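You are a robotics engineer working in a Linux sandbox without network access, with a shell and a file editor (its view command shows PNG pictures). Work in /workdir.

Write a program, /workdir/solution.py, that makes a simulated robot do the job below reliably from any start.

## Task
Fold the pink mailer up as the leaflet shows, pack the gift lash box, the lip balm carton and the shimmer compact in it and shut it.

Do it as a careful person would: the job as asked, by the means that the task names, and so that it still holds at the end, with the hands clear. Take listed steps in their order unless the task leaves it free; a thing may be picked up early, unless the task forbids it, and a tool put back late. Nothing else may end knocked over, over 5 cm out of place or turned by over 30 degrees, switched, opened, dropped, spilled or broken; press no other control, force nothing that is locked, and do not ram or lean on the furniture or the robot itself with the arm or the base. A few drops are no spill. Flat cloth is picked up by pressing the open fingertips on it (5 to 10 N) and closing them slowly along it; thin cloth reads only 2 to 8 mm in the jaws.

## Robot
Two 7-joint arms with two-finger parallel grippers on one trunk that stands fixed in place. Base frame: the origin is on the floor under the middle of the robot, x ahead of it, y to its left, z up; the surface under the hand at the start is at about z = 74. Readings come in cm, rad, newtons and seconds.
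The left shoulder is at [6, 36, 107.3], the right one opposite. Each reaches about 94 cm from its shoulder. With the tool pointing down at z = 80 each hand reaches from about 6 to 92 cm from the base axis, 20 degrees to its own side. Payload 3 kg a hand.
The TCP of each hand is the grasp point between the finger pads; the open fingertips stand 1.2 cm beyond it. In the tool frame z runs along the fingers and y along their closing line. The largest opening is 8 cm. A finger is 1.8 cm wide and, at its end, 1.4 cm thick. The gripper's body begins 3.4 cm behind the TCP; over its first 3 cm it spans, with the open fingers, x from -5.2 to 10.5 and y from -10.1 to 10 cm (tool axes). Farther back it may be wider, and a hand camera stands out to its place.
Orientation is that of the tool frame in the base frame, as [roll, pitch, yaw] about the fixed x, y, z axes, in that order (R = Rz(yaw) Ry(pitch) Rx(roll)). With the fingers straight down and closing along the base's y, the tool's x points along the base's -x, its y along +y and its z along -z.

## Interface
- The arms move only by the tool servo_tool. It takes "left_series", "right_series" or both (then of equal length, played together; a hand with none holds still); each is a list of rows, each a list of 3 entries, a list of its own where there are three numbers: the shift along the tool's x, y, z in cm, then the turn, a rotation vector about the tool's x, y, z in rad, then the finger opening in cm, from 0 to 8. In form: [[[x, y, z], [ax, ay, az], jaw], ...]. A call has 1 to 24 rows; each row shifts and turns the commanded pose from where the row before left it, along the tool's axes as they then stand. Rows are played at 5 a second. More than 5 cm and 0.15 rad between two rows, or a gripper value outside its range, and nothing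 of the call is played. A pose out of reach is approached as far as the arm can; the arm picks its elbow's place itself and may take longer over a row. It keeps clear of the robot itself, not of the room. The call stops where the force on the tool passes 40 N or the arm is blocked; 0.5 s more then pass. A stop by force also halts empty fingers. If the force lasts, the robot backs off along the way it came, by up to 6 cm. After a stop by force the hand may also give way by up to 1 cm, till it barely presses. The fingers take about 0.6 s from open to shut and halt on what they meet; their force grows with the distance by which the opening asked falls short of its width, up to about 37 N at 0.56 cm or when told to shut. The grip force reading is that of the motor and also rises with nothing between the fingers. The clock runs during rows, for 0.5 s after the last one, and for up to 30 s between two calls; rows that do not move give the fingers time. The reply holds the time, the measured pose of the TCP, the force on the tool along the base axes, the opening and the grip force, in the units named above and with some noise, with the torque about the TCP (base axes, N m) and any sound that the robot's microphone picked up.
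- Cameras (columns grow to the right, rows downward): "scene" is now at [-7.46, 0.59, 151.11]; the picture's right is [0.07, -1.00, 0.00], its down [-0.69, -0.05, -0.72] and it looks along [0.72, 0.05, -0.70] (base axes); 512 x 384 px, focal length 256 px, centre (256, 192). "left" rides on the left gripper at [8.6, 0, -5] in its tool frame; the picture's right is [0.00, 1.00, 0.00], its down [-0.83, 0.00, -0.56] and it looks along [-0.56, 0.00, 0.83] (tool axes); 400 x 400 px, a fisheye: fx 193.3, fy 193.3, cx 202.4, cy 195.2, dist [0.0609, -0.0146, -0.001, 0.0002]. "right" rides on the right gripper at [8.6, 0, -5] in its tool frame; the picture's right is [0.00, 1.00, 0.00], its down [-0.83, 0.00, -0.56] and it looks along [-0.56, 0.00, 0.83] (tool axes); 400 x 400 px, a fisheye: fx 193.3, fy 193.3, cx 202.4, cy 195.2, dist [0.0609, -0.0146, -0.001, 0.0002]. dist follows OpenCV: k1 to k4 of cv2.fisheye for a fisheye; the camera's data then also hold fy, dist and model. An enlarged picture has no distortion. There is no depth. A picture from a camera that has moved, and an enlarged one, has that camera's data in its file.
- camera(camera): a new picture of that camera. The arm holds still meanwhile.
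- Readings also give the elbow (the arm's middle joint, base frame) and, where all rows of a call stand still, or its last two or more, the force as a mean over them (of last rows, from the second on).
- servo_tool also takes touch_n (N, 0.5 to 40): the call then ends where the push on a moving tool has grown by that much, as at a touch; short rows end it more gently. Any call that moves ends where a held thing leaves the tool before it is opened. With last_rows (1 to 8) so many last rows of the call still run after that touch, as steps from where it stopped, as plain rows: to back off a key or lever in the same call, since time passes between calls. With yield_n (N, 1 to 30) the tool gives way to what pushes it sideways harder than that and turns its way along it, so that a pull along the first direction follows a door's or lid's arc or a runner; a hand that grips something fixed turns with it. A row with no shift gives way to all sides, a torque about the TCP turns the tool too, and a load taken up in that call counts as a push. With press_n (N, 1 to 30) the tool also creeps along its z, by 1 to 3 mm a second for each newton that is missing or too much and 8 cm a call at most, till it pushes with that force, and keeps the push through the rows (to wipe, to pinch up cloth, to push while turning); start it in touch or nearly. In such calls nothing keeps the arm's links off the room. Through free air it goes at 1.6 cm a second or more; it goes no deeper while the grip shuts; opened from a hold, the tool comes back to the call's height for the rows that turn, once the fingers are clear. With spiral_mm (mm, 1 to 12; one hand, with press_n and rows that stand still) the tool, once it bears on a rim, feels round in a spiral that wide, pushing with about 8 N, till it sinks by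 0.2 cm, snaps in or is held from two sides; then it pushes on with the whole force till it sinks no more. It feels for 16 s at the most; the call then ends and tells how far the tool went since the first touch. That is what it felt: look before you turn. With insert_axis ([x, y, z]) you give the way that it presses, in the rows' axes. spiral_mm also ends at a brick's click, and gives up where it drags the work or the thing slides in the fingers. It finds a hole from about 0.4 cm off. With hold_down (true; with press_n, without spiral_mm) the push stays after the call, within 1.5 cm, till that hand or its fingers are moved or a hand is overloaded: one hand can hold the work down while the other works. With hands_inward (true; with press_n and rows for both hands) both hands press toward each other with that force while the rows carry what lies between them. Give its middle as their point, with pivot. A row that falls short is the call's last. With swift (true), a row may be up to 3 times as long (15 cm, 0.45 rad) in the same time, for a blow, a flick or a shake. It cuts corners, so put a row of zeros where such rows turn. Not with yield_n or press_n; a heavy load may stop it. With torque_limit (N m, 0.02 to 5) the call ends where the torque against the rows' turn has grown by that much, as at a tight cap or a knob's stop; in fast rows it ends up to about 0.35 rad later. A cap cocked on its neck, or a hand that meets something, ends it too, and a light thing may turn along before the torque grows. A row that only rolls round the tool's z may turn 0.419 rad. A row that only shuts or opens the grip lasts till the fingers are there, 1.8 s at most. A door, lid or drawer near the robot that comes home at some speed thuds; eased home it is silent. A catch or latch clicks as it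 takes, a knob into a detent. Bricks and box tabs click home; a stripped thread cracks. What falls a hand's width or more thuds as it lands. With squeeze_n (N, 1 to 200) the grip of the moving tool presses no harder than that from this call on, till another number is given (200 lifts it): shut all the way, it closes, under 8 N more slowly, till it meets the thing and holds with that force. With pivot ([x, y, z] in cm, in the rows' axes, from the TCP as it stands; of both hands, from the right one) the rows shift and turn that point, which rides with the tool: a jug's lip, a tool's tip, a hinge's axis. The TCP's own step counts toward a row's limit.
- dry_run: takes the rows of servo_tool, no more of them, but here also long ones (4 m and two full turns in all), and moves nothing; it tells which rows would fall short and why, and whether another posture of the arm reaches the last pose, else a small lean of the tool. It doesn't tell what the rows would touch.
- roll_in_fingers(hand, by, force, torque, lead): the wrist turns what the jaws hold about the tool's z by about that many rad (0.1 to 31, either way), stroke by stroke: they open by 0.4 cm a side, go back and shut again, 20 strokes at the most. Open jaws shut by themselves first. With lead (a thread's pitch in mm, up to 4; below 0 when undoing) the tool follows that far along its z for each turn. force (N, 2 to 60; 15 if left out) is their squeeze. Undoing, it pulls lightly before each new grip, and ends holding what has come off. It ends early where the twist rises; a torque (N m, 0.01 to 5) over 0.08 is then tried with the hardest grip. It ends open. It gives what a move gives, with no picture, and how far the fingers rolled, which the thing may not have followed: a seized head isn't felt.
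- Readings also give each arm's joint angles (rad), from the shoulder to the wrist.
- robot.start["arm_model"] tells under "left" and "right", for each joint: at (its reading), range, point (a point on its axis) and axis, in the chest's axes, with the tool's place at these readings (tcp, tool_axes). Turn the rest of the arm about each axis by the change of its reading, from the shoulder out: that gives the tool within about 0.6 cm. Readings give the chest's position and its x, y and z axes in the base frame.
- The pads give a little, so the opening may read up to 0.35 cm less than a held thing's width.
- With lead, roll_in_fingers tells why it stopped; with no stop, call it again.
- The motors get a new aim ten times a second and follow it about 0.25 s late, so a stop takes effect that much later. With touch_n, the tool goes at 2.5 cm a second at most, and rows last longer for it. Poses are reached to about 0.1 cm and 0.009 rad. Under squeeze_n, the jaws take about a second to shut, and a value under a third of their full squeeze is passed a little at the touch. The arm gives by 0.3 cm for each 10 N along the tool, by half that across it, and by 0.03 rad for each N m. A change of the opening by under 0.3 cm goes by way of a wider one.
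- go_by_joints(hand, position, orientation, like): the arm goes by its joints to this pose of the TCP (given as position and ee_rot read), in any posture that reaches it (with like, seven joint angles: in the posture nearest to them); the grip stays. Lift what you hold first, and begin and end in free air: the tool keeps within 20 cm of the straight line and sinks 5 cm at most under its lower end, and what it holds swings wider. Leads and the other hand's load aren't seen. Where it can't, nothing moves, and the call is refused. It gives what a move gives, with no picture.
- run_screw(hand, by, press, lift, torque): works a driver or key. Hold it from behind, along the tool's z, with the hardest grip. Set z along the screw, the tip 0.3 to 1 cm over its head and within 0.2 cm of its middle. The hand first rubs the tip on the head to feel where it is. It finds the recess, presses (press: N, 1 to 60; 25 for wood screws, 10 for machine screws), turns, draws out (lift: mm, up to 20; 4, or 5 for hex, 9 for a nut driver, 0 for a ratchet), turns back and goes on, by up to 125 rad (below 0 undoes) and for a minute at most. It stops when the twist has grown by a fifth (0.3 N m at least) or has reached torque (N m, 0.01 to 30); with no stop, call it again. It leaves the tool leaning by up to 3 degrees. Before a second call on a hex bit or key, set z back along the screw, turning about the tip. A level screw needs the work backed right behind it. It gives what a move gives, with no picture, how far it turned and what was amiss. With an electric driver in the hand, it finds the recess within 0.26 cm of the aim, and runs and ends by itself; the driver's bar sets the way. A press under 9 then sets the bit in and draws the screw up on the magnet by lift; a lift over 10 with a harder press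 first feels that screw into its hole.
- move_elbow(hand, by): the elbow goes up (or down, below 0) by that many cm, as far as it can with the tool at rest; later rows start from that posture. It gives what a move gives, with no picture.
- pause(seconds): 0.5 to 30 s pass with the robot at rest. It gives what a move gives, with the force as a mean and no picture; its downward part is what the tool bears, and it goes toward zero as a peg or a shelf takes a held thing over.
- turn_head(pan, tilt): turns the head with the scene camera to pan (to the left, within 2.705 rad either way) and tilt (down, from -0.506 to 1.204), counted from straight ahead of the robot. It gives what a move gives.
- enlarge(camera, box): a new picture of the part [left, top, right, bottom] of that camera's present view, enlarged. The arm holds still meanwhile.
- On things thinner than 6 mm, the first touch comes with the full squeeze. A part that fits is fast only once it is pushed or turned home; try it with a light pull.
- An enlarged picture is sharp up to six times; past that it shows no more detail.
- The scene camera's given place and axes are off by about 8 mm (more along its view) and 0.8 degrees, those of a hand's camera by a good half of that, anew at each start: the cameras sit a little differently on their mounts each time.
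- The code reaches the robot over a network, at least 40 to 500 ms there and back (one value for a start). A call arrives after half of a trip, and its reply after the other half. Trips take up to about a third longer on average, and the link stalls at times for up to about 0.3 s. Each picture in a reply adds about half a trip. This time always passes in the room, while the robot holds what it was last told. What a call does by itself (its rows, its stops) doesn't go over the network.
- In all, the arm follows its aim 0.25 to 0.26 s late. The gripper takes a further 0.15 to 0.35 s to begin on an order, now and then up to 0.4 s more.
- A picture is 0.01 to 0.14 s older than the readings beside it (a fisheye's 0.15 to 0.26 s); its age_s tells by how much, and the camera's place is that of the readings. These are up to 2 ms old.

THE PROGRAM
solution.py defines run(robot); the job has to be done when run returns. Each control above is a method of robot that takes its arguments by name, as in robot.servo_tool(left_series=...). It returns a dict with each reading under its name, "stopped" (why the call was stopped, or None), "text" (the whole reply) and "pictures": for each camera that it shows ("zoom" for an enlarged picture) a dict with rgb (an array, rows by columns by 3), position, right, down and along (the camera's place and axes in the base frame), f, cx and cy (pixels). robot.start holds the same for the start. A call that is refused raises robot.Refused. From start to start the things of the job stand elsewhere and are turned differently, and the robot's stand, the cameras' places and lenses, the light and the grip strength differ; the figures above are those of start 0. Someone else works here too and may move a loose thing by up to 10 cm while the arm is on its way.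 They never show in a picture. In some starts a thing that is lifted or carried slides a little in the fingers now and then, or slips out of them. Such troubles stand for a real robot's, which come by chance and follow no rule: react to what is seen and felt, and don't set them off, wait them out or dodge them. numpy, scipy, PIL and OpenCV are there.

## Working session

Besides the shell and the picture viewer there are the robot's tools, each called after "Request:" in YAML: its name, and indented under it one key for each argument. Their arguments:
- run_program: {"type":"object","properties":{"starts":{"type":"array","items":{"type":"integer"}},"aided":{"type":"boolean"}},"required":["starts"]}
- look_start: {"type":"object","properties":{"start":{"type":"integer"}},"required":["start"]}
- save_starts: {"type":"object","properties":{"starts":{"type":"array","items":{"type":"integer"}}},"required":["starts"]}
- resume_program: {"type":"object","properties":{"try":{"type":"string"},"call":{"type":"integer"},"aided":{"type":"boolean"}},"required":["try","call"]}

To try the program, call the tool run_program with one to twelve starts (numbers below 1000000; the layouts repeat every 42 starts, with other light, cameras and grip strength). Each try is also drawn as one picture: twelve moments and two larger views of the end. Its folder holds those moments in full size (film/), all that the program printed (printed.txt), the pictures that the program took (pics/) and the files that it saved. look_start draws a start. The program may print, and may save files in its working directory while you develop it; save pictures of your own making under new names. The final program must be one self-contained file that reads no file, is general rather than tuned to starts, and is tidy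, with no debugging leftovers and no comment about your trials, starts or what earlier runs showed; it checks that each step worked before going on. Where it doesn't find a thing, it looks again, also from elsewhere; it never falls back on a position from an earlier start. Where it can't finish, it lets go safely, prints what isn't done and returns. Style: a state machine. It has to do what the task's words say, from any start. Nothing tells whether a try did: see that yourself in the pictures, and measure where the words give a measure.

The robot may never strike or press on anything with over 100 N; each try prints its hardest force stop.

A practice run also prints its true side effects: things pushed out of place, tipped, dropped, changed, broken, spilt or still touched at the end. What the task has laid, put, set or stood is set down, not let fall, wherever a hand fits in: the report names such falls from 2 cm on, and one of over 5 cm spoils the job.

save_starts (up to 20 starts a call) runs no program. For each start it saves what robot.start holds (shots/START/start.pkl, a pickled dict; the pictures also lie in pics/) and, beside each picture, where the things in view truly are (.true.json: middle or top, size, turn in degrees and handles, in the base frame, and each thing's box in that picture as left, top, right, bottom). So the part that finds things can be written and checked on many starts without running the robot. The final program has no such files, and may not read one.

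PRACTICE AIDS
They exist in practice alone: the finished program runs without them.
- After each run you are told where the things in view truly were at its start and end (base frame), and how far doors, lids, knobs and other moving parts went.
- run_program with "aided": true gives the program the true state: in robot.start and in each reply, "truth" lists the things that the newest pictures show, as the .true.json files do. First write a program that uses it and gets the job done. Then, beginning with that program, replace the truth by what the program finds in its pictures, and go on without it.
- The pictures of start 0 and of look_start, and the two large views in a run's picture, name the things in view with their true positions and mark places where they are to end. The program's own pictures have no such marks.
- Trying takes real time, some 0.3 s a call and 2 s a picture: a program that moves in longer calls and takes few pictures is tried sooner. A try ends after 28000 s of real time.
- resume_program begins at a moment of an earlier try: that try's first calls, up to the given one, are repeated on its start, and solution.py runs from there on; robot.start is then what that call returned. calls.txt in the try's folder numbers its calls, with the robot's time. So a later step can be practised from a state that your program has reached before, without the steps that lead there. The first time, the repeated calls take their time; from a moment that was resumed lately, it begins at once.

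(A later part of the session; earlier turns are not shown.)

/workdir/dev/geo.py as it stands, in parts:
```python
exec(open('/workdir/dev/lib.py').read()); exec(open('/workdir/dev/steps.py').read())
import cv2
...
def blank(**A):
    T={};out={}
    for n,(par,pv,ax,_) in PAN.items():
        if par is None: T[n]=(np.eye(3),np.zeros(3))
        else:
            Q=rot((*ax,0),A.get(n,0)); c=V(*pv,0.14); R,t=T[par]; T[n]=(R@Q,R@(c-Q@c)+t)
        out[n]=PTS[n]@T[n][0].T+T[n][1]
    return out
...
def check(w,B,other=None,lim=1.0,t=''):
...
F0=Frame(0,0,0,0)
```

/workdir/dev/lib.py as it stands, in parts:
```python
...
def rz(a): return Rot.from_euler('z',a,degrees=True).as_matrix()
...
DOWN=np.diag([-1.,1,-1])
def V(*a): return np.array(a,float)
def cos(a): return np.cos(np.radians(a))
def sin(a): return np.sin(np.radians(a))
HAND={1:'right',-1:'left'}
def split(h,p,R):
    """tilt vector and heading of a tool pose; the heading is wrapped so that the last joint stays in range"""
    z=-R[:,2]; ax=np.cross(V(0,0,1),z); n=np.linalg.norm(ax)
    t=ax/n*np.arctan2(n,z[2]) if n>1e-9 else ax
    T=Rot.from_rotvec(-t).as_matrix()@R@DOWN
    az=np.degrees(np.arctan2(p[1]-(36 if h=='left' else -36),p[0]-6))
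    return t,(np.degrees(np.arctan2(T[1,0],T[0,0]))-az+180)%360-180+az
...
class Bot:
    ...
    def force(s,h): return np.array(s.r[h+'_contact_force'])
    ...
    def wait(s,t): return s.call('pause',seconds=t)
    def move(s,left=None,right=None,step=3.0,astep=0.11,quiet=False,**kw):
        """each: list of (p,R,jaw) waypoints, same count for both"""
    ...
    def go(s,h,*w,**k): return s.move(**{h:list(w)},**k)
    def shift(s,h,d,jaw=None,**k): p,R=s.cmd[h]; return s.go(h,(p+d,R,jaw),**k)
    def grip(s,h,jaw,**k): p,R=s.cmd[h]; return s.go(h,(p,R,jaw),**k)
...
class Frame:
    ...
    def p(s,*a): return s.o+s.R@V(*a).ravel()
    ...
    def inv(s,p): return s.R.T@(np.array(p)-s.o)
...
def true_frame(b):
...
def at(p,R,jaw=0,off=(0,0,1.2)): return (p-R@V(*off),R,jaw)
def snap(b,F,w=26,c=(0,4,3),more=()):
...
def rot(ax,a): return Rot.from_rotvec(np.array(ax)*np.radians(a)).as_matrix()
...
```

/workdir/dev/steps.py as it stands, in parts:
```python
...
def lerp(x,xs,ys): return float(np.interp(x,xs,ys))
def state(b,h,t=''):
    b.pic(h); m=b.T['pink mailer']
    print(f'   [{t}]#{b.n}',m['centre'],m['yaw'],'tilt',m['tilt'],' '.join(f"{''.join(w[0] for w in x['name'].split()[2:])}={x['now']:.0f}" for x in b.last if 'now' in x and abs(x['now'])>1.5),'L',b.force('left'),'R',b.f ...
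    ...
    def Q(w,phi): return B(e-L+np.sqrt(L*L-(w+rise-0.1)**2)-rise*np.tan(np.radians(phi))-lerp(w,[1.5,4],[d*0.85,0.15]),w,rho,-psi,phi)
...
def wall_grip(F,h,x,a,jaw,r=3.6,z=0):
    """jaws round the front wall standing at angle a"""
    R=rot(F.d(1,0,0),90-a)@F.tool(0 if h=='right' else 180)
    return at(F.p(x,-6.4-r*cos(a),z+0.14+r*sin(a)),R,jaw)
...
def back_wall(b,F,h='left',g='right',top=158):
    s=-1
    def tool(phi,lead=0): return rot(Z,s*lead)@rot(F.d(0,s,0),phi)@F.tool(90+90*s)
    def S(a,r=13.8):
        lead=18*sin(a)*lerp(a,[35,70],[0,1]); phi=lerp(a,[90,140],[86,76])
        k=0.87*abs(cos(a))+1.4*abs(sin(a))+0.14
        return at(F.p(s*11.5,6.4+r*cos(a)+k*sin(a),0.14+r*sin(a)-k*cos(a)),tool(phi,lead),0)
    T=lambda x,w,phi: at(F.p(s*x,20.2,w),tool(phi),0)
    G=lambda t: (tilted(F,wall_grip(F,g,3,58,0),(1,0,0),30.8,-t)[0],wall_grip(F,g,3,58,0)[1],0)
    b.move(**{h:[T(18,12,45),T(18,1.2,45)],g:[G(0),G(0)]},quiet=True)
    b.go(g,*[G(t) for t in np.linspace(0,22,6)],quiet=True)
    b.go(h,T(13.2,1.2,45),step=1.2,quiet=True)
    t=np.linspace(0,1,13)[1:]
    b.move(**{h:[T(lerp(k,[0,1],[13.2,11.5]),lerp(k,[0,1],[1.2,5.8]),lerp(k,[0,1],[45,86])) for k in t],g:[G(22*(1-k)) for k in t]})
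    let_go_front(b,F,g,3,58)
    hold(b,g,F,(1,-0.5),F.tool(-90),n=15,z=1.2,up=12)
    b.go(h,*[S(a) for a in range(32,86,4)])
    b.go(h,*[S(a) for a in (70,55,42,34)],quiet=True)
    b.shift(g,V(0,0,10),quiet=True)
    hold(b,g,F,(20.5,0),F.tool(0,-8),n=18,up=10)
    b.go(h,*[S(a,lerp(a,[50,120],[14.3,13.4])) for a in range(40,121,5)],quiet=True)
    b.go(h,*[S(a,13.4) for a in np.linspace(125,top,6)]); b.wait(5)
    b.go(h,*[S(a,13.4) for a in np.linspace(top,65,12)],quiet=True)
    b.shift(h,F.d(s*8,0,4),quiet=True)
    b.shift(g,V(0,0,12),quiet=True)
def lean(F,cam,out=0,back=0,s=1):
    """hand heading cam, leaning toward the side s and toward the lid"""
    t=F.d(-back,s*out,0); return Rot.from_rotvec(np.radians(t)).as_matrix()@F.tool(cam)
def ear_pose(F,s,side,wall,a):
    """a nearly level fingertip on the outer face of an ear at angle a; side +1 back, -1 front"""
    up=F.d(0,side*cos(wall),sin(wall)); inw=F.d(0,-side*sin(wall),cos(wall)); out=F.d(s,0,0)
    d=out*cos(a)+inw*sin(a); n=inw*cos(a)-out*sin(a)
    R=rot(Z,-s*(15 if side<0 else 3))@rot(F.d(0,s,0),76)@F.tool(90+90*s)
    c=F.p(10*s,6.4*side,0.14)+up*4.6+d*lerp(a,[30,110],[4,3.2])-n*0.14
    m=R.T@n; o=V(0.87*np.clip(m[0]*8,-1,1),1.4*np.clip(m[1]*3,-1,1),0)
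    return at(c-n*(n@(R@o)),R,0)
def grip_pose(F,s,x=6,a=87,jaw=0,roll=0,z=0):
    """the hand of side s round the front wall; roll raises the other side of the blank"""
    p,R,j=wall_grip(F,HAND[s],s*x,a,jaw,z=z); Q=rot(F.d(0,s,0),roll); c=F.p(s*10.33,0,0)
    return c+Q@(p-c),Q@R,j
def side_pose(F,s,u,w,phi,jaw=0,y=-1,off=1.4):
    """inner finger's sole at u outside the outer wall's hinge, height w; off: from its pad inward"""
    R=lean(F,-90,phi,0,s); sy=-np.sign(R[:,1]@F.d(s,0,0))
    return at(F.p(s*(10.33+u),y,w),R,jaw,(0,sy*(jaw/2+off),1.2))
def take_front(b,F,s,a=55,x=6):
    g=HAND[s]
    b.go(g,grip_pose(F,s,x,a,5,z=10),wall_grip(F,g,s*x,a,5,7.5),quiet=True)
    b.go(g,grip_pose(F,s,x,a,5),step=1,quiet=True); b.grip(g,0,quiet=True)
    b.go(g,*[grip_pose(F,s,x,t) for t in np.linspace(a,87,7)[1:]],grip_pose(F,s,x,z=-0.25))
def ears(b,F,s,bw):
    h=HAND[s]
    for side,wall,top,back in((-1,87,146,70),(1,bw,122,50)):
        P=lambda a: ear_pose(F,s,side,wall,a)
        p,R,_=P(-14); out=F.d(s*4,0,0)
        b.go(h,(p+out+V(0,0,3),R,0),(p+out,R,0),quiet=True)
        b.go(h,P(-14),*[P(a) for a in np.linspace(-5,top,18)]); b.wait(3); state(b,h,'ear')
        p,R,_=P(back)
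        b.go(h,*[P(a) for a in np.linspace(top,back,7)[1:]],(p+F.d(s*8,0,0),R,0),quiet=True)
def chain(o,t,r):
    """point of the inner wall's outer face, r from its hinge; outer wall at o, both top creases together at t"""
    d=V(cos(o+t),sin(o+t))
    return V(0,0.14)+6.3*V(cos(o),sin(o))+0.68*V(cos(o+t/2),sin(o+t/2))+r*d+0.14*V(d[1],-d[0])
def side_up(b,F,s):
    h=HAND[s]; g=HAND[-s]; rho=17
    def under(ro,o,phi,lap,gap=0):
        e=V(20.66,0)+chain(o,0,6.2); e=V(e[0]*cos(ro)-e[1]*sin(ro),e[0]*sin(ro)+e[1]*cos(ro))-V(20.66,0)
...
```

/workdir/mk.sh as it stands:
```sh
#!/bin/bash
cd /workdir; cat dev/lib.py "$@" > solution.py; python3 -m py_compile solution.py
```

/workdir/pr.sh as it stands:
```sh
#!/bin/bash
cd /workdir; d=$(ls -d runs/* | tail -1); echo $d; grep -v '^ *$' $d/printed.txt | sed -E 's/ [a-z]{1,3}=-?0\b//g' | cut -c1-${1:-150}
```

```bash
cd /workdir
python3 - <<'E'
s=open('/workdir/dev/steps.py').read()
s=s[:s.index('def lean(')].replace('top=158','top=150').replace('for a in (70,55,42,34)','for a in (70,55,42,30)')
s+='''def lean(F,cam,out=0,back=0,s=1):
    """hand heading cam, leaning toward the side s and toward the lid"""
    t=F.d(-back,s*out,0); return Rot.from_rotvec(np.radians(t)).as_matrix()@F.tool(cam)
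def level(F,s,phi,az=0):
    """fingers pointing in from the side s, camera up; az swings the wrist to the front"""
    return rot(Z,-s*az)@rot(F.d(0,s,0),phi)@F.tool(90+90*s)
def against(c,n,R):
    """closed fingertips pushing along n on the plane through c"""
    m=R.T@n; o=V(0.87*np.clip(m[0]*8,-1,1),1.4*np.clip(m[1]*3,-1,1),0)
    return at(c-n*(0.14+n@(R@o)),R,0)
def off(w,d,jaw=None): return (w[0]+d,w[1],w[2] if jaw is None else jaw)
def ear_pose(F,s,side,wall,a,R,height,r):
    up=F.d(0,side*cos(wall),sin(wall)); inw=F.d(0,-side*sin(wall),cos(wall)); out=F.d(s,0,0)
    return against(F.p(10*s,6.4*side,0.14)+up*height+(out*cos(a)+inw*sin(a))*r,inw*cos(a)-out*sin(a),R)
def grip_pose(F,s,x=6,a=88,jaw=0,z=0): return wall_grip(F,HAND[s],s*x,a,jaw,z=z)
def bear(b,h,n):
    for i in range(3):
        f=b.force(h)[2]
        if abs(f-n)<3: break
        b.shift(h,V(0,0,-np.clip((n-f)/19,-0.5,0.6)),step=0.25,quiet=True)
    print('   bear',b.force(h))
def take_front(b,F,s,a=55,x=6):
    g=HAND[s]
    b.go(g,grip_pose(F,s,x,a,5,z=10),wall_grip(F,g,s*x,a,5,7.5),quiet=True)
    b.go(g,grip_pose(F,s,x,a,5 if a<80 else 3),step=1,quiet=True); b.grip(g,0,quiet=True)
    b.go(g,*[grip_pose(F,s,x,t) for t in np.linspace(a,88,7 if a<80 else 2)[1:]],quiet=True)
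def move_box(b,F,G,s,x=6):
    n=int(max(np.linalg.norm(G.o-F.o)/1.5,abs(G.yaw-F.yaw)/3))+2
    P=[Frame(*(F.o+(G.o-F.o)*t)[:2],F.yaw+(G.yaw-F.yaw)*t) for t in np.linspace(0,1,n)]
    b.go(HAND[s],*[grip_pose(f,s,x,z=0.4) for f in P],grip_pose(G,s,x),quiet=True)
def leave_front(b,F,s,a=55,x=6):
    g=HAND[s]
    b.go(g,*[grip_pose(F,s,x,t) for t in np.linspace(88,a,5 if a<80 else 1)],grip_pose(F,s,x,a,3),quiet=True)
    b.go(g,wall_grip(F,g,s*x,a,3,8),off(grip_pose(F,s,x,88,3,z=14),F.d(s*16,-3,0)),quiet=True)
def front_ear(F,s,a): return ear_pose(F,s,-1,88,a,level(F,s,76,15),4.6,lerp(a,[30,110],[4,3.2]))
def back_ear1(F,s,bw,a): return ear_pose(F,s,1,bw,a,level(F,s,78,0),4.6,4.6)
def back_ear2(F,s,bw,a): return ear_pose(F,s,1,bw,a,lean(F,-90,lerp(a,[30,130],[30,22]),lerp(a,[30,60,110],[-30,-20,-3]),s),3.9,lerp(a,[30,110],[4.6,3.6]))
def ears(b,F,s,bw):
    h=HAND[s]; out=F.d(s*4,0,0)
    P=lambda a: front_ear(F,s,a)
    b.go(h,off(P(-14),out+V(0,0,5)),off(P(-14),out),quiet=True)
    b.go(h,P(-14),*[P(a) for a in np.linspace(-5,142,15)],quiet=True); b.wait(2); state(b,h,'front ear')
    b.go(h,*[P(a) for a in np.linspace(142,68,6)[1:]],off(P(68),2*out),quiet=True)
    P=lambda a: back_ear1(F,s,bw,a)
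    b.go(h,off(P(-14),out),P(-14),*[P(a) for a in np.linspace(-5,75,9)],quiet=True); b.wait(1); state(b,h,'back ear 1')
    b.go(h,P(55),P(38),off(P(38),1.5*out),quiet=True)
    P=lambda a: back_ear2(F,s,bw,a)
    b.go(h,off(P(25),2*out+V(0,0,3)),off(P(25),out),quiet=True); state(b,h,'between')
    b.go(h,*[P(a) for a in np.linspace(25,138,13)],quiet=True); b.wait(2); state(b,h,'back ear 2')
    b.go(h,*[P(a) for a in np.linspace(138,66,6)[1:]],off(P(66),1.5*out+V(0,0,5)),quiet=True)
def chain(o,t,r):
    """point of the inner wall's outer face, r from its hinge; outer wall at o, both top creases together at t"""
    d=V(cos(o+t),sin(o+t))
    return V(0,0.14)+6.3*V(cos(o),sin(o))+0.68*V(cos(o+t/2),sin(o+t/2))+r*d+0.14*V(d[1],-d[0])
def flap_pose(F,s,o,t):
    u,w=chain(o,t,4.0); n=F.d(-s*sin(o+t),0,cos(o+t))
    return against(F.p(s*(10.33+u),-3.5,w)+0.14*n,n,level(F,s,lerp(o,[12,35,70],[55,72,78]),lerp(o,[30,80],[0,15])))
def under_flap(F,s,x,z): return at(F.p(s*x,-3.5,z),level(F,s,55),0)
def raise_flap(b,F,s):
    h=HAND[s]; g=HAND[-s]
    b.move(**{h:[under_flap(F,s,26.5,8),under_flap(F,s,26.5,1.6)],g:[grip_pose(F,-s),grip_pose(F,-s,z=6)]},quiet=True)
    b.go(h,under_flap(F,s,21.8,1.6),step=1.2,quiet=True); state(b,h,'under')
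    b.go(g,grip_pose(F,-s,z=0.5),grip_pose(F,-s,z=-0.1),grip_pose(F,-s,z=-0.7),step=0.8,quiet=True); bear(b,g,16); state(b,h,'down')
    b.go(h,*[flap_pose(F,s,o,8) for o in np.linspace(14,90,13)],*[flap_pose(F,s,90,t) for t in np.linspace(20,62,5)],quiet=True); state(b,h,'flap up')
    b.go(h,flap_pose(F,s,85,40),flap_pose(F,s,65,30),flap_pose(F,s,40,25),off(flap_pose(F,s,40,25),F.d(s*3,0,2)),quiet=True)
def side_pose(F,s,u,w,phi,jaw=0,y=-1,off=1.4):
    """inner finger's sole at u outside the outer wall's hinge, height w; off: from its pad inward"""
    R=lean(F,-90,phi,0,s); sy=-np.sign(R[:,1]@F.d(s,0,0))
    return at(F.p(s*(10.33+u),y,w),R,jaw,(0,sy*(jaw/2+off),1.2))
def side_path(F,s):
    def down(t,r,off,phi,gap): c=chain(90,t,r); return side_pose(F,s,*c,phi,(-c[0]-off*cos(phi)+gap)/cos(phi),off=off)
    c=chain(90,88,3.6)
    return {'start':[side_pose(F,s,*(chain(40,25,3.6)+V(3,0)),38)],
     'up':[side_pose(F,s,*chain(o,25,3.6),lerp(o,[40,90],[38,26])) for o in np.linspace(40,90,7)],
     'level':[side_pose(F,s,*chain(90,t,3.6),lerp(t,[25,60,90],[26,18,8])) for t in np.linspace(35,88,8)],
     'open':[side_pose(F,s,*c,lerp(j,[0,4],[8,14]),j) for j in (1,2,3,4,4,4)],
     'down':[down(t,lerp(t,[90,140],[3.0,3.7]),lerp(t,[90,112],[0.8,0]),lerp(t,[90,140],[14,4]),lerp(t,[90,120],[1.0,0.3])) for t in np.linspace(95,140,10)],
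     'near':[down(t,lerp(t,[140,165],[3.7,4.0]),0,0,0.2) for t in np.linspace(145,175,7)]}
def side_up(b,F,s):
    h=HAND[s]
    for k,w in side_path(F,s).items(): b.go(h,*w,quiet=True); state(b,h,k)
    b.grip(h,0); b.wait(1); state(b,h,'shut')
    b.grip(h,3,quiet=True); b.shift(h,V(0,0,8),quiet=True); state(b,h,'off')
'''
open('/workdir/dev/steps.py','w').write(s)
E
cat > /tmp/g.py <<'E'
exec(open('/workdir/dev/geo.py').read())
s=-1; H=grip_pose(F0,1,z=-0.1)
for a in (-14,30,60,75): check(back_ear1(F0,s,80,a),blank(fw=88,bw=80,lfe=80,lbe=max(a,0)),H,t=f'be1 {a}')
for a in (25,40,60,80,100,120,138): check(back_ear2(F0,s,80,a),blank(fw=88,bw=80,lfe=80,lbe=max(a,36)),H,t=f'be2 {a}')
for bw in (90,):
  for o,t in ((14,8),(30,8),(60,8),(90,8),(90,40),(90,62)): check(flap_pose(F0,s,o,t),blank(fw=88,bw=bw,lfe=90,lbe=90,low=o,lwt=t/2,liw=t/2),H,t=f'flap {o} {t}')
check(under_flap(F0,s,21.8,1.6),{},t='under')
P=side_path(F0,s)
for k,i,o,t in (('start',0,47,28),('up',2,57,25),('up',-1,90,25),('level',3,90,58),('level',-1,90,88),('open',-1,90,88),('down',3,90,110),('down',-1,90,140),('near',-1,90,175)):
    check(P[k][i],blank(fw=88,bw=90,lfe=90,lbe=90,low=o,lwt=t/2,liw=t/2),H,t=f'{k} {o} {t}')
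E
python3 /tmp/g.py
```

```text
be1 -14 block/table=0.3 base+1/lbe=0.7
be1 30 tip+1/lbe=0.2 block/liw=0.8 block/table=0.9
be1 60 tip+1/lbe=0.3 tip-1/lbe=0.8
be1 75 tip+1/lbe=0.2 tip-1/lbe=0.4
be2 25 tip-1/lbe=0.5 base-1/lbe=0.7
be2 40 tip-1/lbe=-0.0 tip+1/lbe=0.9 base-1/lbe=1.0
be2 60 tip-1/lbe=0.2
be2 80 tip-1/lbe=0.2
be2 100 tip-1/lbe=0.2 block/llw=0.4
be2 120 block/llw=-0.1 tip-1/lbe=0.3 block/l=0.4
be2 138 block/llw=-0.3 block/l=-0.1 tip-1/lbe=0.3 tip+1/lbe=1.0
flap 14 8 tip-1/liw=-0.1 tip+1/liw=-0.1 base+1/liw=0.2 base-1/liw=0.2
flap 30 8 tip-1/liw=0.1 tip+1/liw=0.1 base-1/liw=0.9 base+1/liw=0.9
flap 60 8 tip+1/liw=0.1 tip-1/liw=0.3
flap 90 8 tip+1/liw=0.1 tip-1/liw=0.5
flap 90 40 tip+1/liw=0.2 tip-1/liw=0.3
flap 90 62 tip+1/liw=0.1 tip-1/liw=0.3
under block/table=0.6 tip+1/table=0.9 tip-1/table=0.9
start 47 28 
up 57 25 tip-1/liw=0.2 base-1/liw=0.4
up 90 25 tip-1/liw=0.2
level 90 58 tip-1/liw=0.2 tip+1/liw=0.5
level 90 88 tip+1/liw=-0.1 tip-1/liw=-0.0 body/o_wrist=-0.0 body2/o_wrist=0.5 tip+1/lwt=0.8
open 90 88 tip-1/liw=-0.0
down 90 110 tip-1/liw=0.1 tip+1/low=0.6 tip+1/lwt=0.8 tip+1/lfe=0.9
down 90 140 tip-1/liw=0.1 tip+1/low=0.3 body2/o_block=0.5 tip+1/lfe=0.6 tip+1/lbe=0.9 base+1/low=1.0 base+1/lwt=1.0
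near 90 175 tip-1/liw=0.2 tip+1/low=0.2 cam/lwt=0.5 cam/liw=0.5 tip+1/lfe=0.5 cam/low=0.6 cam/fw=0.6
```

```bash
cd /workdir && python3 - <<'E'
import json,glob,numpy as np
T=json.load(open(glob.glob('shots/1/pics/*scene.true.json')[0]))
T=T if isinstance(T,list) else T.get('things',T)
for x in T: print(x if 'mailer' not in x['name'] else x['name'])
for i in range(30):
    f=glob.glob(f'shots/{i}/pics/*.true.json'); D={}
    for g in f:
        T=json.load(open(g)); T=T if isinstance(T,list) else T.get('things',T)
        for x in T: D[x['name']]=x
    out=[]
    for n in ('pink mailer','gift lash box','lip balm carton','shimmer compact'):
        if n in D:
            c=D[n]['centre']; az=np.degrees(np.arctan2(c[1]+36,c[0]-6))
            out.append(f"({c[0]:.0f},{c[1]:.0f},{D[n]['yaw']:.0f}"+(f" r{np.hypot(c[0]-6,c[1]+36):.0f})" if n!='pink mailer' else ')'))
    print(i,*out)
E
```

```text
pink mailer
{'name': 'gift lash box', 'centre': [69.8, -24.9, 75.4], 'size': [4.5, 8.5, 1.6], 'yaw': -7.0, 'tilt': 0, 'foot_top_z': [74.6, 76.2], 'box': [307, 175, 330, 186]}
pink mailer inside
{'name': 'lip balm carton', 'centre': [61.1, -23.9, 75.4], 'size': [4.5, 6.0, 1.6], 'yaw': -7.0, 'tilt': 0, 'foot_top_z': [74.6, 76.2], 'box': [311, 190, 328, 203]}
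{'name': 'shimmer compact', 'centre': [52.4, -22.8, 75.4], 'size': [5.0, 5.0, 1.6], 'yaw': -97.0, 'tilt': 0, 'foot_top_z': [74.6, 76.2], 'box': [314, 208, 328, 221]}
pink mailer left back ear
pink mailer left lid wing
pink mailer left outer wall
pink mailer left wall top
pink mailer left inner wall
pink mailer back wall
pink mailer lid
{'name': 'gift board', 'centre': [61.1, -23.9, 74.3], 'size': [15.0, 27.0, 0.6], 'yaw': -97.0, 'tilt': 0, 'foot_top_z': [74.0, 74.6], 'box': [299, 173, 343, 229]}
pink mailer left front ear
pink mailer tuck flap
pink mailer front wall
0 (69,25,-5) (62,-11,-152 r61) (70,-7,-152 r70) (78,-2,118 r79)
1 (56,10,-86) (70,-25,-7 r65) (61,-24,-7 r56) (52,-23,-97 r48)
2 (54,25,-91) (56,-26,-152 r51) (64,-22,-152 r59) (72,-18,118 r68)
3 (53,16,-73) (64,-17,71 r61) (61,-25,71 r56) (58,-34,-19 r52)
4 (49,5,-26) (51,-22,10 r48) (43,-23,10 r39) (34,-25,-80 r30)
5 (44,10,-59) (41,-32,173 r35) (50,-33,173 r44) (58,-34,83 r53)
6 (60,22,-53) (53,-13,-174 r52) (62,-12,-174 r61) (70,-11,96 r69)
7 (52,6,-105) (50,-44,-91 r44) (50,-35,-91 r44) (50,-26,179 r45)
8 (56,13,-14) (58,-21,150 r54) (66,-26,150 r61) (74,-30,60 r68)
9 (59,-0,-11) (42,-34,-79 r36) (41,-26,-79 r36) (39,-17,-169 r38)
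10 (54,12,-85) (50,-27,165 r45) (58,-30,165 r53) (67,-32,75 r61)
11 (64,21,-61) (67,-23,-180 r62) (76,-23,-180 r71) (85,-23,90 r80)
12 (53,27,-149) (61,-14,43 r59) (54,-20,43 r51) (48,-26,-47 r43)
13 (53,20,20) (47,-11,-165 r48) (55,-9,-165 r56) (64,-6,105 r65)
14 (56,10,-59) (60,-27,75 r55) (58,-36,75 r52) (56,-44,-15 r51)
15 (52,14,-82) (69,-14,98 r67) (70,-22,98 r66) (72,-31,8 r66)
16 (40,17,-67) (50,-18,64 r48) (47,-26,64 r42) (43,-34,-26 r37)
17 (41,29,-74) (49,-26,-125 r44) (54,-19,-125 r51) (59,-12,145 r58)
18 (49,9,-86) (71,-11,91 r70) (72,-19,91 r68) (72,-28,1 r66)
19 (60,14,-68) (53,-21,-169 r49) (61,-19,-169 r58) (70,-17,101 r67)
20 (59,1,-4) (47,-21,91 r44) (47,-30,91 r42) (48,-39,1 r42)
21 (45,14,-39) (52,-24,81 r48) (51,-33,81 r45) (50,-41,-9 r44)
22 (59,16,-46) (84,-19,31 r80) (76,-24,31 r71) (69,-28,-59 r63)
23 (64,1,-25) (52,-38,-109 r46) (55,-30,-109 r50) (58,-22,161 r54)
24 (55,10,-55) (46,-20,98 r43) (48,-29,98 r42) (49,-38,8 r43)
25 (62,16,17) (65,-10,43 r65) (59,-16,43 r56) (52,-22,-47 r48)
26 (55,11,28) (46,-14,111 r46) (49,-23,111 r45) (52,-31,21 r47)
27 (55,8,-87) (57,-28,118 r52) (62,-36,118 r56) (66,-43,28 r60)
28 (51,16,-84) (38,-28,137 r33) (44,-34,137 r38) (51,-40,47 r45)
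29 (43,26,-84) (36,-24,165 r33) (45,-26,165 r40) (54,-29,75 r48)
```

```bash
cd /workdir && python3 - <<'E'
s=open('/workdir/dev/steps.py').read()
s=s.replace('[-30,-20,-3]','[-30,-22,-10]').replace('[26,18,8]','[26,20,14]').replace('lerp(j,[0,4],[8,14])','14').replace('level(F,s,78,0)','level(F,s,75,0)')
s+='''def item_pose(x,z,jaw):
    az=np.degrees(np.arctan2(x['centre'][1]+36,x['centre'][0]-6)); psi=(x['yaw']+90-az+90)%180-90+az
    return at(V(*x['centre'][:2],z),rz(psi)@DOWN,jaw)
def drop_pose(F,x,z,jaw=0): return at(F.p(x,-0.2,z),lean(F,-90,-x*1.2,-4),jaw)
def pack(b,F):
    h='right'
    for n,x,w in(('gift lash box',-4.8,4.5),('lip balm carton',-0.1,4.5),('shimmer compact',4.9,5)):
        t=b.T[n]
        b.go(h,item_pose(t,88,7),item_pose(t,77.5,7),quiet=True); b.go(h,item_pose(t,75.05,7),step=0.8,quiet=True); b.grip(h,0)
        b.go(h,item_pose(t,86,0),drop_pose(F,x,12),drop_pose(F,x,4),quiet=True); b.go(h,drop_pose(F,x,2.1),step=0.5)
        b.grip(h,w+0.5,quiet=True); b.go(h,drop_pose(F,x,12,w+0.5),quiet=True); state(b,h,n); print(F.inv(b.T[n]['centre']),b.T[n]['yaw'])
TOP=6.44
def tuck_grip(F,s,t,jaw,x=5.8,lam=2):
    c=F.p(0,6.4-12.46*sin(lam),TOP+12.46*cos(lam)); Q=rot(F.d(1,0,0),t+lam)
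    return at(c+Q@F.d(s*x,0,3.2),Q@level(F,s,75),jaw)
def fold_tuck(b,F,s):
    h=HAND[s]
    b.go(h,tuck_grip(F,s,0,7,18),tuck_grip(F,s,0,7),quiet=True); b.grip(h,0)
    b.go(h,*[tuck_grip(F,s,t,0) for t in np.linspace(0,92,14)]); b.wait(1); state(b,h,'tuck')
    b.go(h,*[tuck_grip(F,s,t,0) for t in np.linspace(92,48,5)],tuck_grip(F,s,48,3),quiet=True)
    b.go(h,tuck_grip(F,s,48,3,19),quiet=True); state(b,h,'tuck off')
def wing_push(F,s,a): return against(F.p(s*9.22,6.2,TOP+6)+F.d(s*cos(a),-sin(a),0)*3.4,F.d(-s*sin(a),-cos(a),0),level(F,s,88))
def wing_jaws(F,s,x,gap,jaw=None): return at(F.p(s*x,6.8-gap/2,TOP+6),level(F,s,88),gap if jaw is None else jaw)
def fold_wing(b,F,s):
    h=HAND[s]; P=lambda a: wing_push(F,s,a)
    b.go(h,off(P(-30),F.d(s*7,0,0)),P(-30),*[P(a) for a in np.linspace(-10,80,9)],quiet=True); state(b,h,'wing 80')
    b.go(h,*[off(wing_jaws(F,s,9.95,j),F.d(0,j-3.9,0)) for j in (1,2,3,3.9,3.9,3.9)],quiet=True)
    b.go(h,wing_jaws(F,s,6.4,3.9),step=0.6,quiet=True); state(b,h,'wing in')
    b.go(h,*[wing_jaws(F,s,6.4,j) for j in (3.3,2.7,2.1,1.6,1.2)],wing_jaws(F,s,6.4,1.2,0),quiet=True); b.wait(5); state(b,h,'wing shut')
    b.go(h,*[wing_jaws(F,s,6.4,j) for j in (2,3,3.9,3.9)],wing_jaws(F,s,19,3.9),quiet=True); state(b,h,'wing off')
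def backstop(F,y=0,x=-6.0):
    R=level(F,-1,72,-12); return off(against(F.p(x,6.4,4.2),F.d(0,-1,0),R),F.d(0,y,0))
def corner(F,lam,t,phi,give=0,jaw=4.0,x=-5.5):
    R=lean(F,0,0,-phi); sy=-np.sign(R[:,1]@F.d(0,1,0)); th=lam+t
    n=F.d(0,cos(th),sin(th)); c=F.p(x,6.4-12.46*sin(lam)-2.9*sin(th),TOP+12.46*cos(lam)+2.9*cos(th))+n*(0.14+1.4*max(0,sin(90+phi-th)))
    return at(c+F.d(0,give,0),R,jaw,(0,sy*jaw/2,1.2))
def on_lid(F,lam,phi,jaw,r=9.2,x=-5.5):
    R=lean(F,0,0,-phi); sy=np.sign(R[:,1]@F.d(0,1,0))
    return at(F.p(x,6.4-r*sin(lam)+0.14*cos(lam),TOP+r*cos(lam)+0.14*sin(lam)),R,jaw,(0,sy*jaw/2,1.2))
LID=[(0,30,0,0),(0,50,0,0),(2,65,0,0),(4,80,0,0),(8,95,0,0),(14,105,3,0),(22,110,8,0.1),(30,112,13,0.3),(38,113,18,0.45),(46,113,23,0.6),(53,113,28,0.65),(59,113,32,0.7),(64,113,35,0.7),(68,112,35,0.7),(71,110,35,0.7)]
def shut(b,F):
    h='right'
    b.go('left',off(backstop(F,3),F.d(-14,0,8)),off(backstop(F,3),F.d(-8,0,0)),backstop(F,1),quiet=True); b.go('left',backstop(F),step=0.4,quiet=True)
    W=[corner(F,*k) for k in LID]
    b.go(h,off(W[0],F.d(24,0,5)),off(W[0],V(0,0,5)),W[0],quiet=True)
    for a,e in((1,6),(6,10),(10,13),(13,15)): b.go(h,*W[a:e],step=1,quiet=True); state(b,h,'lid %d %d'%LID[e-1][:2])
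    b.go(h,*[on_lid(F,lerp(k,[0,1],[71,76]),35*(1-k),4+2.5*k) for k in np.linspace(0.2,1,6)],quiet=True); state(b,h,'on lid')
    b.go(h,on_lid(F,92,0,6.5),step=0.5,quiet=True); b.wait(2); state(b,h,'pressed')
    b.shift(h,V(0,0,10),quiet=True); b.go('left',backstop(F,2),off(backstop(F,2),F.d(-14,0,6)),quiet=True); b.wait(3); state(b,h,'end')
def angles(b,F):
    snap(b,F,18,(0,0,4)); return {''.join(w[0] for w in x['name'].split()[2:]):x['now'] for x in b.T.values() if 'now' in x}
'''
open('/workdir/dev/steps.py','w').write(s)
E
cat > dev/e12.py <<'E'
def away(b,F,s): p,R=b.cmd[HAND[s]]; b.go(HAND[s],(F.p(s*30,0,20),F.tool(90-90*s),0),quiet=True)
def run_(robot):
    b=Bot(robot); G=Frame(47,24,-90)
    back_wall(b,G); b.shift('left',V(0,5,6),quiet=True); snap(b,G); F=true_frame(b); print(F,b.n)
    take_front(b,F,1); ears(b,F,-1,77); leave_front(b,F,1); snap(b,F); F=true_frame(b); print(F,b.n)
    take_front(b,F,-1); ears(b,F,1,77); snap(b,F,16); F=true_frame(b); print(F,b.n)
    raise_flap(b,F,1); snap(b,F,16,(8,0,4)); print(b.n); side_up(b,F,1)
    b.shift('right',F.d(20,0,3),quiet=True)
    if angles(b,F)['row']<80: return
    G=Frame(47,14,-90); move_box(b,F,G,-1); leave_front(b,G,-1,88); snap(b,G); F=true_frame(b); print(F,b.n)
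    take_front(b,F,1,88); raise_flap(b,F,-1); side_up(b,F,-1); b.shift('left',F.d(-20,0,5),quiet=True); leave_front(b,F,1,88)
    if angles(b,F)['low']<80: return
    snap(b,F,40,(20,0,0)); F=true_frame(b); print(F,b.n)
    pack(b,F); b.shift('right',F.d(22,0,10),quiet=True); snap(b,F); F=true_frame(b); print(F,b.n)
    take_front(b,F,-1,88); bear(b,'left',12); fold_tuck(b,F,1); fold_wing(b,F,1); leave_front(b,F,-1,88)
    take_front(b,F,1,88,4.5); bear(b,'right',12); fold_wing(b,F,-1); leave_front(b,F,1,88,4.5); snap(b,F); F=true_frame(b); print(F,b.n)
    shut(b,F); b.shift('right',F.d(20,0,5),quiet=True); snap(b,F,16)
E
cat > /tmp/g.py <<'E'
exec(open('/workdir/dev/geo.py').read())
s=-1; H=grip_pose(F0,1,z=-0.1)
for a in (25,60,80,100,120,138): check(back_ear2(F0,s,77,a),blank(fw=88,bw=80,lfe=80,lbe=max(a,36)),H,t=f'be2 {a}')
box=dict(fw=90,bw=90,lfe=90,lbe=90,rfe=90,rbe=90,low=90,row=90,lwt=90,rwt=90,liw=90,riw=90)
for x,w in((-4.8,5),(-.1,5),(4.9,5.5)): check(drop_pose(F0,x,2.1,w),blank(**box),t=f'drop {x}')
H=grip_pose(F0,-1)
for t in (0,30,60,92): check(tuck_grip(F0,1,t,0),blank(l=2,tf=t,**box),H,t=f'tuck {t}')
check(tuck_grip(F0,1,48,3,12),blank(l=2,tf=48,**box),H,t='tuck off')
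for a in (-30,0,40,80): check(wing_push(F0,1,a),blank(l=2,tf=48,rlw=max(a,0),**box),H,t=f'wing {a}')
check(wing_jaws(F0,1,6.4,3.9),blank(l=0,tf=48,rlw=132,**box),H,t='wing in')
check(grip_pose(F0,1,4.5),blank(l=3,tf=48,rlw=103,**box),t='holder')
H=backstop(F0); check(H,blank(tf=48,rlw=98,llw=98,**box),t='backstop')
for k in LID: check(corner(F0,*k[:3]),blank(l=k[0],tf=k[1],rlw=98,llw=98,**box),H,t=str(k))
for k in np.linspace(0.2,1,4): l=lerp(k,[0,1],[71,76]); check(on_lid(F0,l,35*(1-k),4+2.5*k),blank(l=l,tf=100,rlw=98,llw=98,**box),H,t='on')
check(on_lid(F0,90,0,6.5),blank(l=90,tf=90,rlw=98,llw=98,**box),H,t='end')
E
python3 /tmp/g.py
```

```text
be2 25 tip-1/lbe=0.7 base-1/lbe=0.7
be2 60 tip-1/lbe=0.3
be2 80 tip-1/lbe=0.2
be2 100 tip-1/lbe=0.1 block/llw=0.9
be2 120 tip-1/lbe=0.1 block/llw=0.5 block/l=1.0
be2 138 tip-1/lbe=0.0 block/llw=0.1 block/l=0.4 cam/fw=0.5 cam/lfe=0.7 tip+1/lbe=0.7
drop -4.8 cam/fw=-0.4 base+1/liw=0.0 base+1/lwt=0.2 base+1/lfe=0.4 base+1/lbe=0.6 body/liw=0.6 body/lwt=0.6
drop -0.1 cam/fw=-0.3 body/rwt=0.1 body/riw=0.1 body/lwt=0.1 body/liw=0.1 body/low=0.1 body/row=0.2
drop 4.9 cam/fw=-0.4 base-1/riw=-0.3 base-1/rwt=-0.2 base-1/rfe=0.0 base-1/row=0.4 base-1/rbe=0.4 body/riw=0.6
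tuck 0 tip+1/tf=-0.0 tip-1/tf=0.0 base+1/tf=0.5 base-1/tf=0.5
tuck 30 tip+1/tf=-0.0 tip-1/tf=0.0 base+1/tf=0.5 base-1/tf=0.5
tuck 60 tip+1/tf=-0.0 tip-1/tf=0.0 base+1/tf=0.5 base-1/tf=0.5 block/rlw=0.6
tuck 92 block/rlw=-0.3 tip+1/tf=-0.0 tip-1/tf=0.0 base+1/tf=0.5 base-1/tf=0.5
tuck off 
wing -30 base-1/rlw=0.3
wing 0 tip-1/rlw=0.1 base-1/rlw=0.6
wing 40 tip-1/rlw=0.2
wing 80 tip-1/rlw=0.1 tip+1/rlw=0.3
wing in tip-1/rlw=0.2 tip+1/l=0.4 base+1/l=0.9 base+1/rlw=0.9
holder tip-1/fw=-0.2 tip+1/fw=0.1 base-1/fw=0.3 body2/rlw=0.4 base+1/fw=0.7
backstop base+1/bw=-0.4 base+1/low=-0.3 base+1/lbe=-0.3 cam/l=-0.2 base+1/liw=-0.1 base+1/lwt=-0.0 cam/llw=-0.0
(0, 30, 0, 0) tip+1/tf=0.2 base+1/tf=0.9
(0, 50, 0, 0) tip+1/tf=0.1
(2, 65, 0, 0) tip+1/tf=0.2
(4, 80, 0, 0) tip+1/tf=0.2
(8, 95, 0, 0) tip+1/tf=0.2
(14, 105, 3, 0) tip+1/tf=0.2
(22, 110, 8, 0.1) tip+1/tf=0.2
(30, 112, 13, 0.3) tip+1/tf=0.2
(38, 113, 18, 0.45) tip+1/tf=0.2
(46, 113, 23, 0.6) tip+1/tf=0.2 tip-1/l=1.0
(53, 113, 28, 0.65) tip+1/tf=0.2 tip-1/l=0.9
(59, 113, 32, 0.7) tip+1/tf=0.2 tip-1/l=0.9
(64, 113, 35, 0.7) tip+1/tf=0.2 tip-1/l=0.8
(68, 112, 35, 0.7) tip+1/tf=0.2 tip-1/l=0.6 tip+1/fw=1.0
(71, 110, 35, 0.7) tip+1/tf=0.2 tip+1/fw=0.4 tip-1/l=0.5
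on tip-1/l=0.2 tip+1/tf=0.4 tip+1/fw=0.7
on tip-1/l=0.2
on tip-1/l=0.2
on tip-1/l=0.2
end tip-1/l=0.1
```

```bash
cd /workdir && sed -i 's/lean(F,-90,-x\*1.2,-4)/lean(F,-90,-x*2.2,0)/; s/-4.8,4.5/-4.9,4.5/; s/drop_pose(F,x,2.1)/drop_pose(F,x,2.3)/; s/level(F,-1,72,-12)/level(F,-1,72,-25)/; s/Q@level(F,s,75)/Q@level(F,s,70)/; s/-5,142,15/-5,140,15/; s/25,138,13/25,134,13/; s/138,66,6/134,66,6/' dev/steps.py && sed -i 's/2\.1,w/2.3,w/; s/-4\.8/-4.9/' /tmp/g.py && python3 /tmp/g.py | grep -E 'drop|backs|tuck 9' && ./mk.sh dev/steps.py dev/e12.py
```

```text
drop -4.9 cam/fw=-0.1 base+1/liw=0.2 base+1/lwt=0.3 base+1/lfe=0.8 base+1/low=0.9 tip+1/liw=0.9 base+1/lbe=1.0
drop -0.1 cam/fw=0.4 body/rwt=0.4 body/riw=0.4 body/row=0.5 body/liw=0.5 body/lwt=0.5 body/low=0.5
drop 4.9 cam/fw=-0.1 base-1/riw=-0.0 base-1/rwt=0.1 tip-1/riw=0.7 base-1/rfe=0.7 base-1/row=0.7 base-1/rbe=0.9
tuck 92 tip+1/tf=-0.0 tip-1/tf=0.0 block/rlw=0.2 base+1/tf=0.5 base-1/tf=0.5
backstop cam/l=0.1 base+1/bw=0.2 tip+1/bw=0.2 base+1/l=0.4 base+1/lbe=0.5 base+1/low=0.5 base+1/llw=0.5
```

Request:
resume_program:
  try: "031_start1"
  call: 23
  aided: true

```text
start 1: the program ran to its end; ended at 265 s after 89 calls; force stops 1, the hardest at 46 N; side effects: pr box front is still touched; pr box right inner is still touched; picture: runs/034_start1/film.png
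truly, at the start (base frame, cm): pink mailer middle [55.9, 10.0, 74.1], turned -86.0 degrees; gift lash box middle [69.8, -24.9, 75.4], turned -7.0 degrees; pink mailer inside top [56.3, 10.0, 74.3], turned -86.0 degrees; lip balm carton middle [61.1, -23.9, 75.4], turned -7.0 degrees; shimmer compact middle [52.4, -22.8, 75.4], turned -97.0 degrees; pink mailer left back ear middle [64.3, 23.5, 74.1], turned to 0.0 degrees (shut 90.0, open 0.0); pink mailer left lid wing middle [74.1, 23.0, 74.1], turned to 0.0 degrees (shut 90.0, open 0.0); pink mailer left outer wall middle [54.9, 23.4, 74.1], turned to 0.0 degrees (shut 90.0, open 0.0); pink mailer left wall top middle [54.6, 26.9, 74.1], turned to 0.0 degrees (shut 90.0, open 0.0); pink mailer left inner wall middle [54.4, 30.3, 74.1], turned to 0.0 degrees (shut 90.0, open 0.0); pink mailer back wall middle [65.5, 10.7, 74.1], turned to -0.0 degrees (shut 90.0, open 0.0); pink mailer lid middle [74.8, 11.5, 74.1], turned to 0.0 degrees (shut 90.0, open 0.0); gift board middle [61.1, -23.9, 74.3], turned -97.0 degrees; pink mailer left front ear middle [45.6, 22.1, 74.1], turned to -0.0 degrees (shut 90.0, open 0.0); pink mailer tuck flap middle [83.8, 12.2, 74.1], turned to -0.0 degrees (shut 90.0, open 0.0); pink mailer front wall middle [46.5, 9.2, 74.1], turned to 0.0 degrees (shut 90.0, open 0.0)
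truly, at the end (base frame, cm): pink mailer middle [47.8, 23.5, 74.1], turned -88.0 degrees; gift lash box middle [69.8, -24.9, 75.4], turned -7.0 degrees; pink mailer inside top [48.2, 23.6, 74.3], turned -88.0 degrees; lip balm carton middle [61.1, -23.9, 75.4], turned -7.0 degrees; shimmer compact middle [52.4, -22.8, 75.4], turned -97.0 degrees; pink mailer right inner wall middle [48.2, 13.1, 81.2], turned to 56.3 degrees (shut 90.0, open 0.0); pink mailer right wall top middle [48.3, 10.1, 79.9], turned to 46.2 degrees (shut 90.0, open 0.0); pink mailer left front ear middle [43.6, 34.0, 77.3], turned to 76.9 degrees (shut 90.0, open 0.0); pink mailer right front ear middle [44.5, 13.2, 77.3], turned to 85.7 degrees (shut 90.0, open 0.0); pink mailer right outer wall middle [48.2, 11.6, 76.9], turned to 58.9 degrees (shut 90.0, open 0.0); pink mailer front wall middle [41.2, 23.3, 77.3], turned to 86.6 degrees (shut 90.0, open 0.0); pink mailer right back ear middle [53.2, 13.0, 78.0], turned to 74.9 degrees (shut 90.0, open 0.0); pink mailer left outer wall middle [47.2, 37.0, 74.2], turned to 0.4 degrees (shut 90.0, open 0.0); pink mailer left back ear middle [52.4, 34.6, 78.0], turned to 71.5 degrees (shut 90.0, open 0.0); pink mailer right lid wing middle [59.5, 12.4, 85.9], turned to 0.0 degrees (shut 90.0, open 0.0); pink mailer left wall top middle [47.1, 40.5, 74.2], turned to 0.0 degrees (shut 90.0, open 0.0)
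truly, parts that move: pink mailer left back ear turns from 90 (shut) to 0 (open) degrees: 0 at the start, -7.3 to 129.2 on the way, 71.5 at the end; pink mailer left lid wing turns from 90 (shut) to 0 (open) degrees: 0 at the start, 0 to 13.7 on the way, 1.4 at the end; pink mailer left outer wall turns from 90 (shut) to 0 (open) degrees: 0 at the start, 0 to 0.6 on the way, 0.4 at the end; pink mailer left wall top turns from 90 (shut) to 0 (open) degrees: 0 at the start, 0 to 0.1 on the way, 0 at the end; pink mailer left inner wall turns from 90 (shut) to 0 (open) degrees: 0 at the start, 0 to 0 on the way, -0 at the end; pink mailer back wall turns from 90 (shut) to 0 (open) degrees: -0 at the start, -0 to 120.9 on the way, 65.3 at the end; pink mailer lid turns from 90 (shut) to 0 (open) degrees: 0 at the start, 0 to 14.9 on the way, 0 at the end; pink mailer left front ear turns from 90 (shut) to 0 (open) degrees: -0 at the start, -0 to 137.4 on the way, 76.9 at the end
```

```bash
cd /workdir; ./pr.sh 190; ls runs/034_start1/pics | grep zoom.png
```

```text
runs/034_start1
#5 t=77.9 l e [-0.04 -0.11 -0.01] 0.4d F [-0.5, 1.1, -1.6] w 0.02 
#5 t=77.9 r e [ 0.12 -0.26  0.03] 0.2d F [-0.4, 0.2, 1.7] w 0.24 
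#10 t=89.9 r e [ 0.46  0.01 -0.74] 0.7d F [3.4, 1.4, 11.3] w 7.99 
#11 t=93.5 l e [0.02 0.02 0.04] 0.3d F [1.4, 1.1, -1.3] w 0.02 
#13 t=97.5 r e [-0.31 -0.11 -1.09] 0.5d F [-0.1, 0.2, -0.4] w 8.0 
#16 t=105.9 r e [0.21 0.19 0.  ] 0.4d F [0.2, 0.8, 18.8] w 8.0 
#18 t=112.1 l e [-0.04 -0.02  0.05] 0.3d F [2.8, -0.2, 1.7] w 0.02 
   snap#25 [47.4, 23.6, 74.1] -88.0 tilt 0 rbe=-1 llw=2 l=1 fw=50 lbe=-1 bw=78
Frame(47.40,23.58,-88.28) 25
#26 t=129.2 r e [-0.38 -0.08 -0.93] 0.3d F [0.1, 0.4, -1.4] w 5.0 
   [front ear]#33 [47.4, 23.6, 74.2] -88.0 tilt 0 lfe=137 fw=87 bw=74 L [-0.4  1.5  0.8] R [ 0.5 -0.9  1.1]
   [back ear 1]#37 [47.5, 23.6, 74.2] -88.0 tilt 0 lbe=67 fw=87 lfe=77 bw=88 L [0.7 0.4 1.8] R [ 0.5 -0.9 -0.2]
   [between]#40 [47.5, 23.6, 74.2] -88.0 tilt 0 fw=87 lbe=35 lfe=77 bw=76 L [ 0.3 -0.2 -0.6] R [ 0.  -0.6  0.6]
   [back ear 2]#43 [47.5, 23.5, 74.2] -88.0 tilt 0 lbe=127 fw=87 lfe=77 bw=75 L [-0.1  0.7  0.4] R [ 0.5 -0.4  1.3]
   snap#47 [47.6, 23.7, 74.1] -88.0 tilt 0 llw=1 lbe=72 lfe=77 bw=72
Frame(47.60,23.68,-87.86) 47
   [front ear]#56 [47.6, 23.7, 74.2] -87.0 tilt 0 rfe=135 lfe=77 fw=87 lbe=72 bw=72 L [-0.4  1.9  1.4] R [-0.6 -1.8 -0.8]
   [back ear 1]#60 [47.5, 23.6, 74.2] -88.0 tilt 0 rbe=68 lfe=77 fw=88 rfe=76 lbe=72 L [-0.8  0.2  0.8] R [ 0.  -0.3 -0.3]
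   [between]#63 [47.6, 23.6, 74.2] -88.0 tilt 0 lfe=77 fw=87 rbe=36 lbe=72 rfe=76 L [0.1 0.2 0.4] R [-1.  -0.8  0.2]
#64 t=222.3 r e [-0.13 -1.4   0.26] 0.9d F [0.0, -1.2, -1.0] w 0.0 
   [back ear 2]#66 [47.6, 23.7, 74.2] -87.0 tilt 0 rbe=111 lfe=77 fw=87 rfe=76 bw=75 lbe=72 L [0.  0.7 2. ] R [-0.5 -1.   0.6]
   snap#68 [47.6, 23.6, 74.2] -88.0 tilt 0 lfe=77 fw=87 rbe=63 lbe=72 rfe=76
Frame(47.57,23.59,-87.50) 68
   [under]#71 [47.0, 23.5, 77.2] -88.0 tilt 28 lfe=77 fw=60 rfe=76 lbe=72 rbe=63 L [ 0.8 -0.7  0.4] R [ 0.6 -0.6 -1.1]
   bear [-1.7 -1.5 11.8]
   [down]#76 [47.6, 23.5, 74.1] -88.0 tilt 0 riw=5 lfe=77 fw=88 rwt=6 row=11 rfe=76 lbe=72 rbe=63 bw=69 L [-1.7 -1.5 11.8] R [-0.5 -0.5  0. ]
   [flap up]#78 [47.7, 23.6, 74.2] -88.0 tilt 0 riw=18 rwt=39 lfe=77 fw=87 rfe=90 row=90 rbe=97 lbe=72 bw=66 L [-0.7  0.4 12.2] R [ 0.5 -5.5  1.2]
   snap#80 [47.7, 23.6, 74.1] -88.0 tilt 0 lfe=77 fw=87 riw=6 rwt=18 lbe=72 row=44 rfe=84 rbe=64 bw=66
80
   [start]#82 [47.7, 23.6, 74.1] -88.0 tilt 0 lfe=77 riw=6 fw=87 rwt=18 row=43 lbe=72 rfe=83 rbe=63 bw=66 L [ 0.6  2.  10.6] R [ 0.6 -0.6  0.5]
   [up]#84 [47.7, 23.6, 74.2] -88.0 tilt 0 riw=8 rwt=24 lfe=77 fw=87 row=86 rfe=89 rbe=88 lbe=72 L [-0.6 -0.4 11.8] R [ 0.1 -0.3  0.9]
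   [level]#86 [47.7, 23.6, 74.1] -88.0 tilt 0 riw=53 rwt=30 lfe=77 row=90 rfe=90 fw=87 rbe=95 lbe=72 bw=65 L [-0.3  0.9  9.9] R [-0.9 -2.8 15.3]
#87 t=262.8 r e [0.01 0.1  1.11] 0.6d F [-3.8, -0.8, 23.4] w 3.92 
   [open]#88 [47.7, 23.5, 74.1] -88.0 tilt 0 riw=58 rwt=45 lfe=77 rfe=86 row=60 fw=87 rbe=75 lbe=72 L [ 0.9 -2.   9.1] R [-3.8 -0.8 23.4]
#89 t=264.4 r e [ 0.17 -0.71  3.65] 8.8d F [-0.8, -1.7, 6.3] w 3.97 stopped in row 2 (right hand): the force on the tool passed its limit 
xes: [[1.0, 0.0, -0.0001], [0.0, 1.0, 0.0002], [0.0001, -0.0002, 1.0]]
head pan, tilt: [-0.014, 0.831]
stops so far: 1, the hardest at 46 N
stopped in row 2 (right hand): the force on the tool passed its limit at 46 N (the readings are from after the stop); the commanded pose is now the measured one
ABORT
068_zoom.png
095_zoom.png
120_zoom.png
134_zoom.png
```

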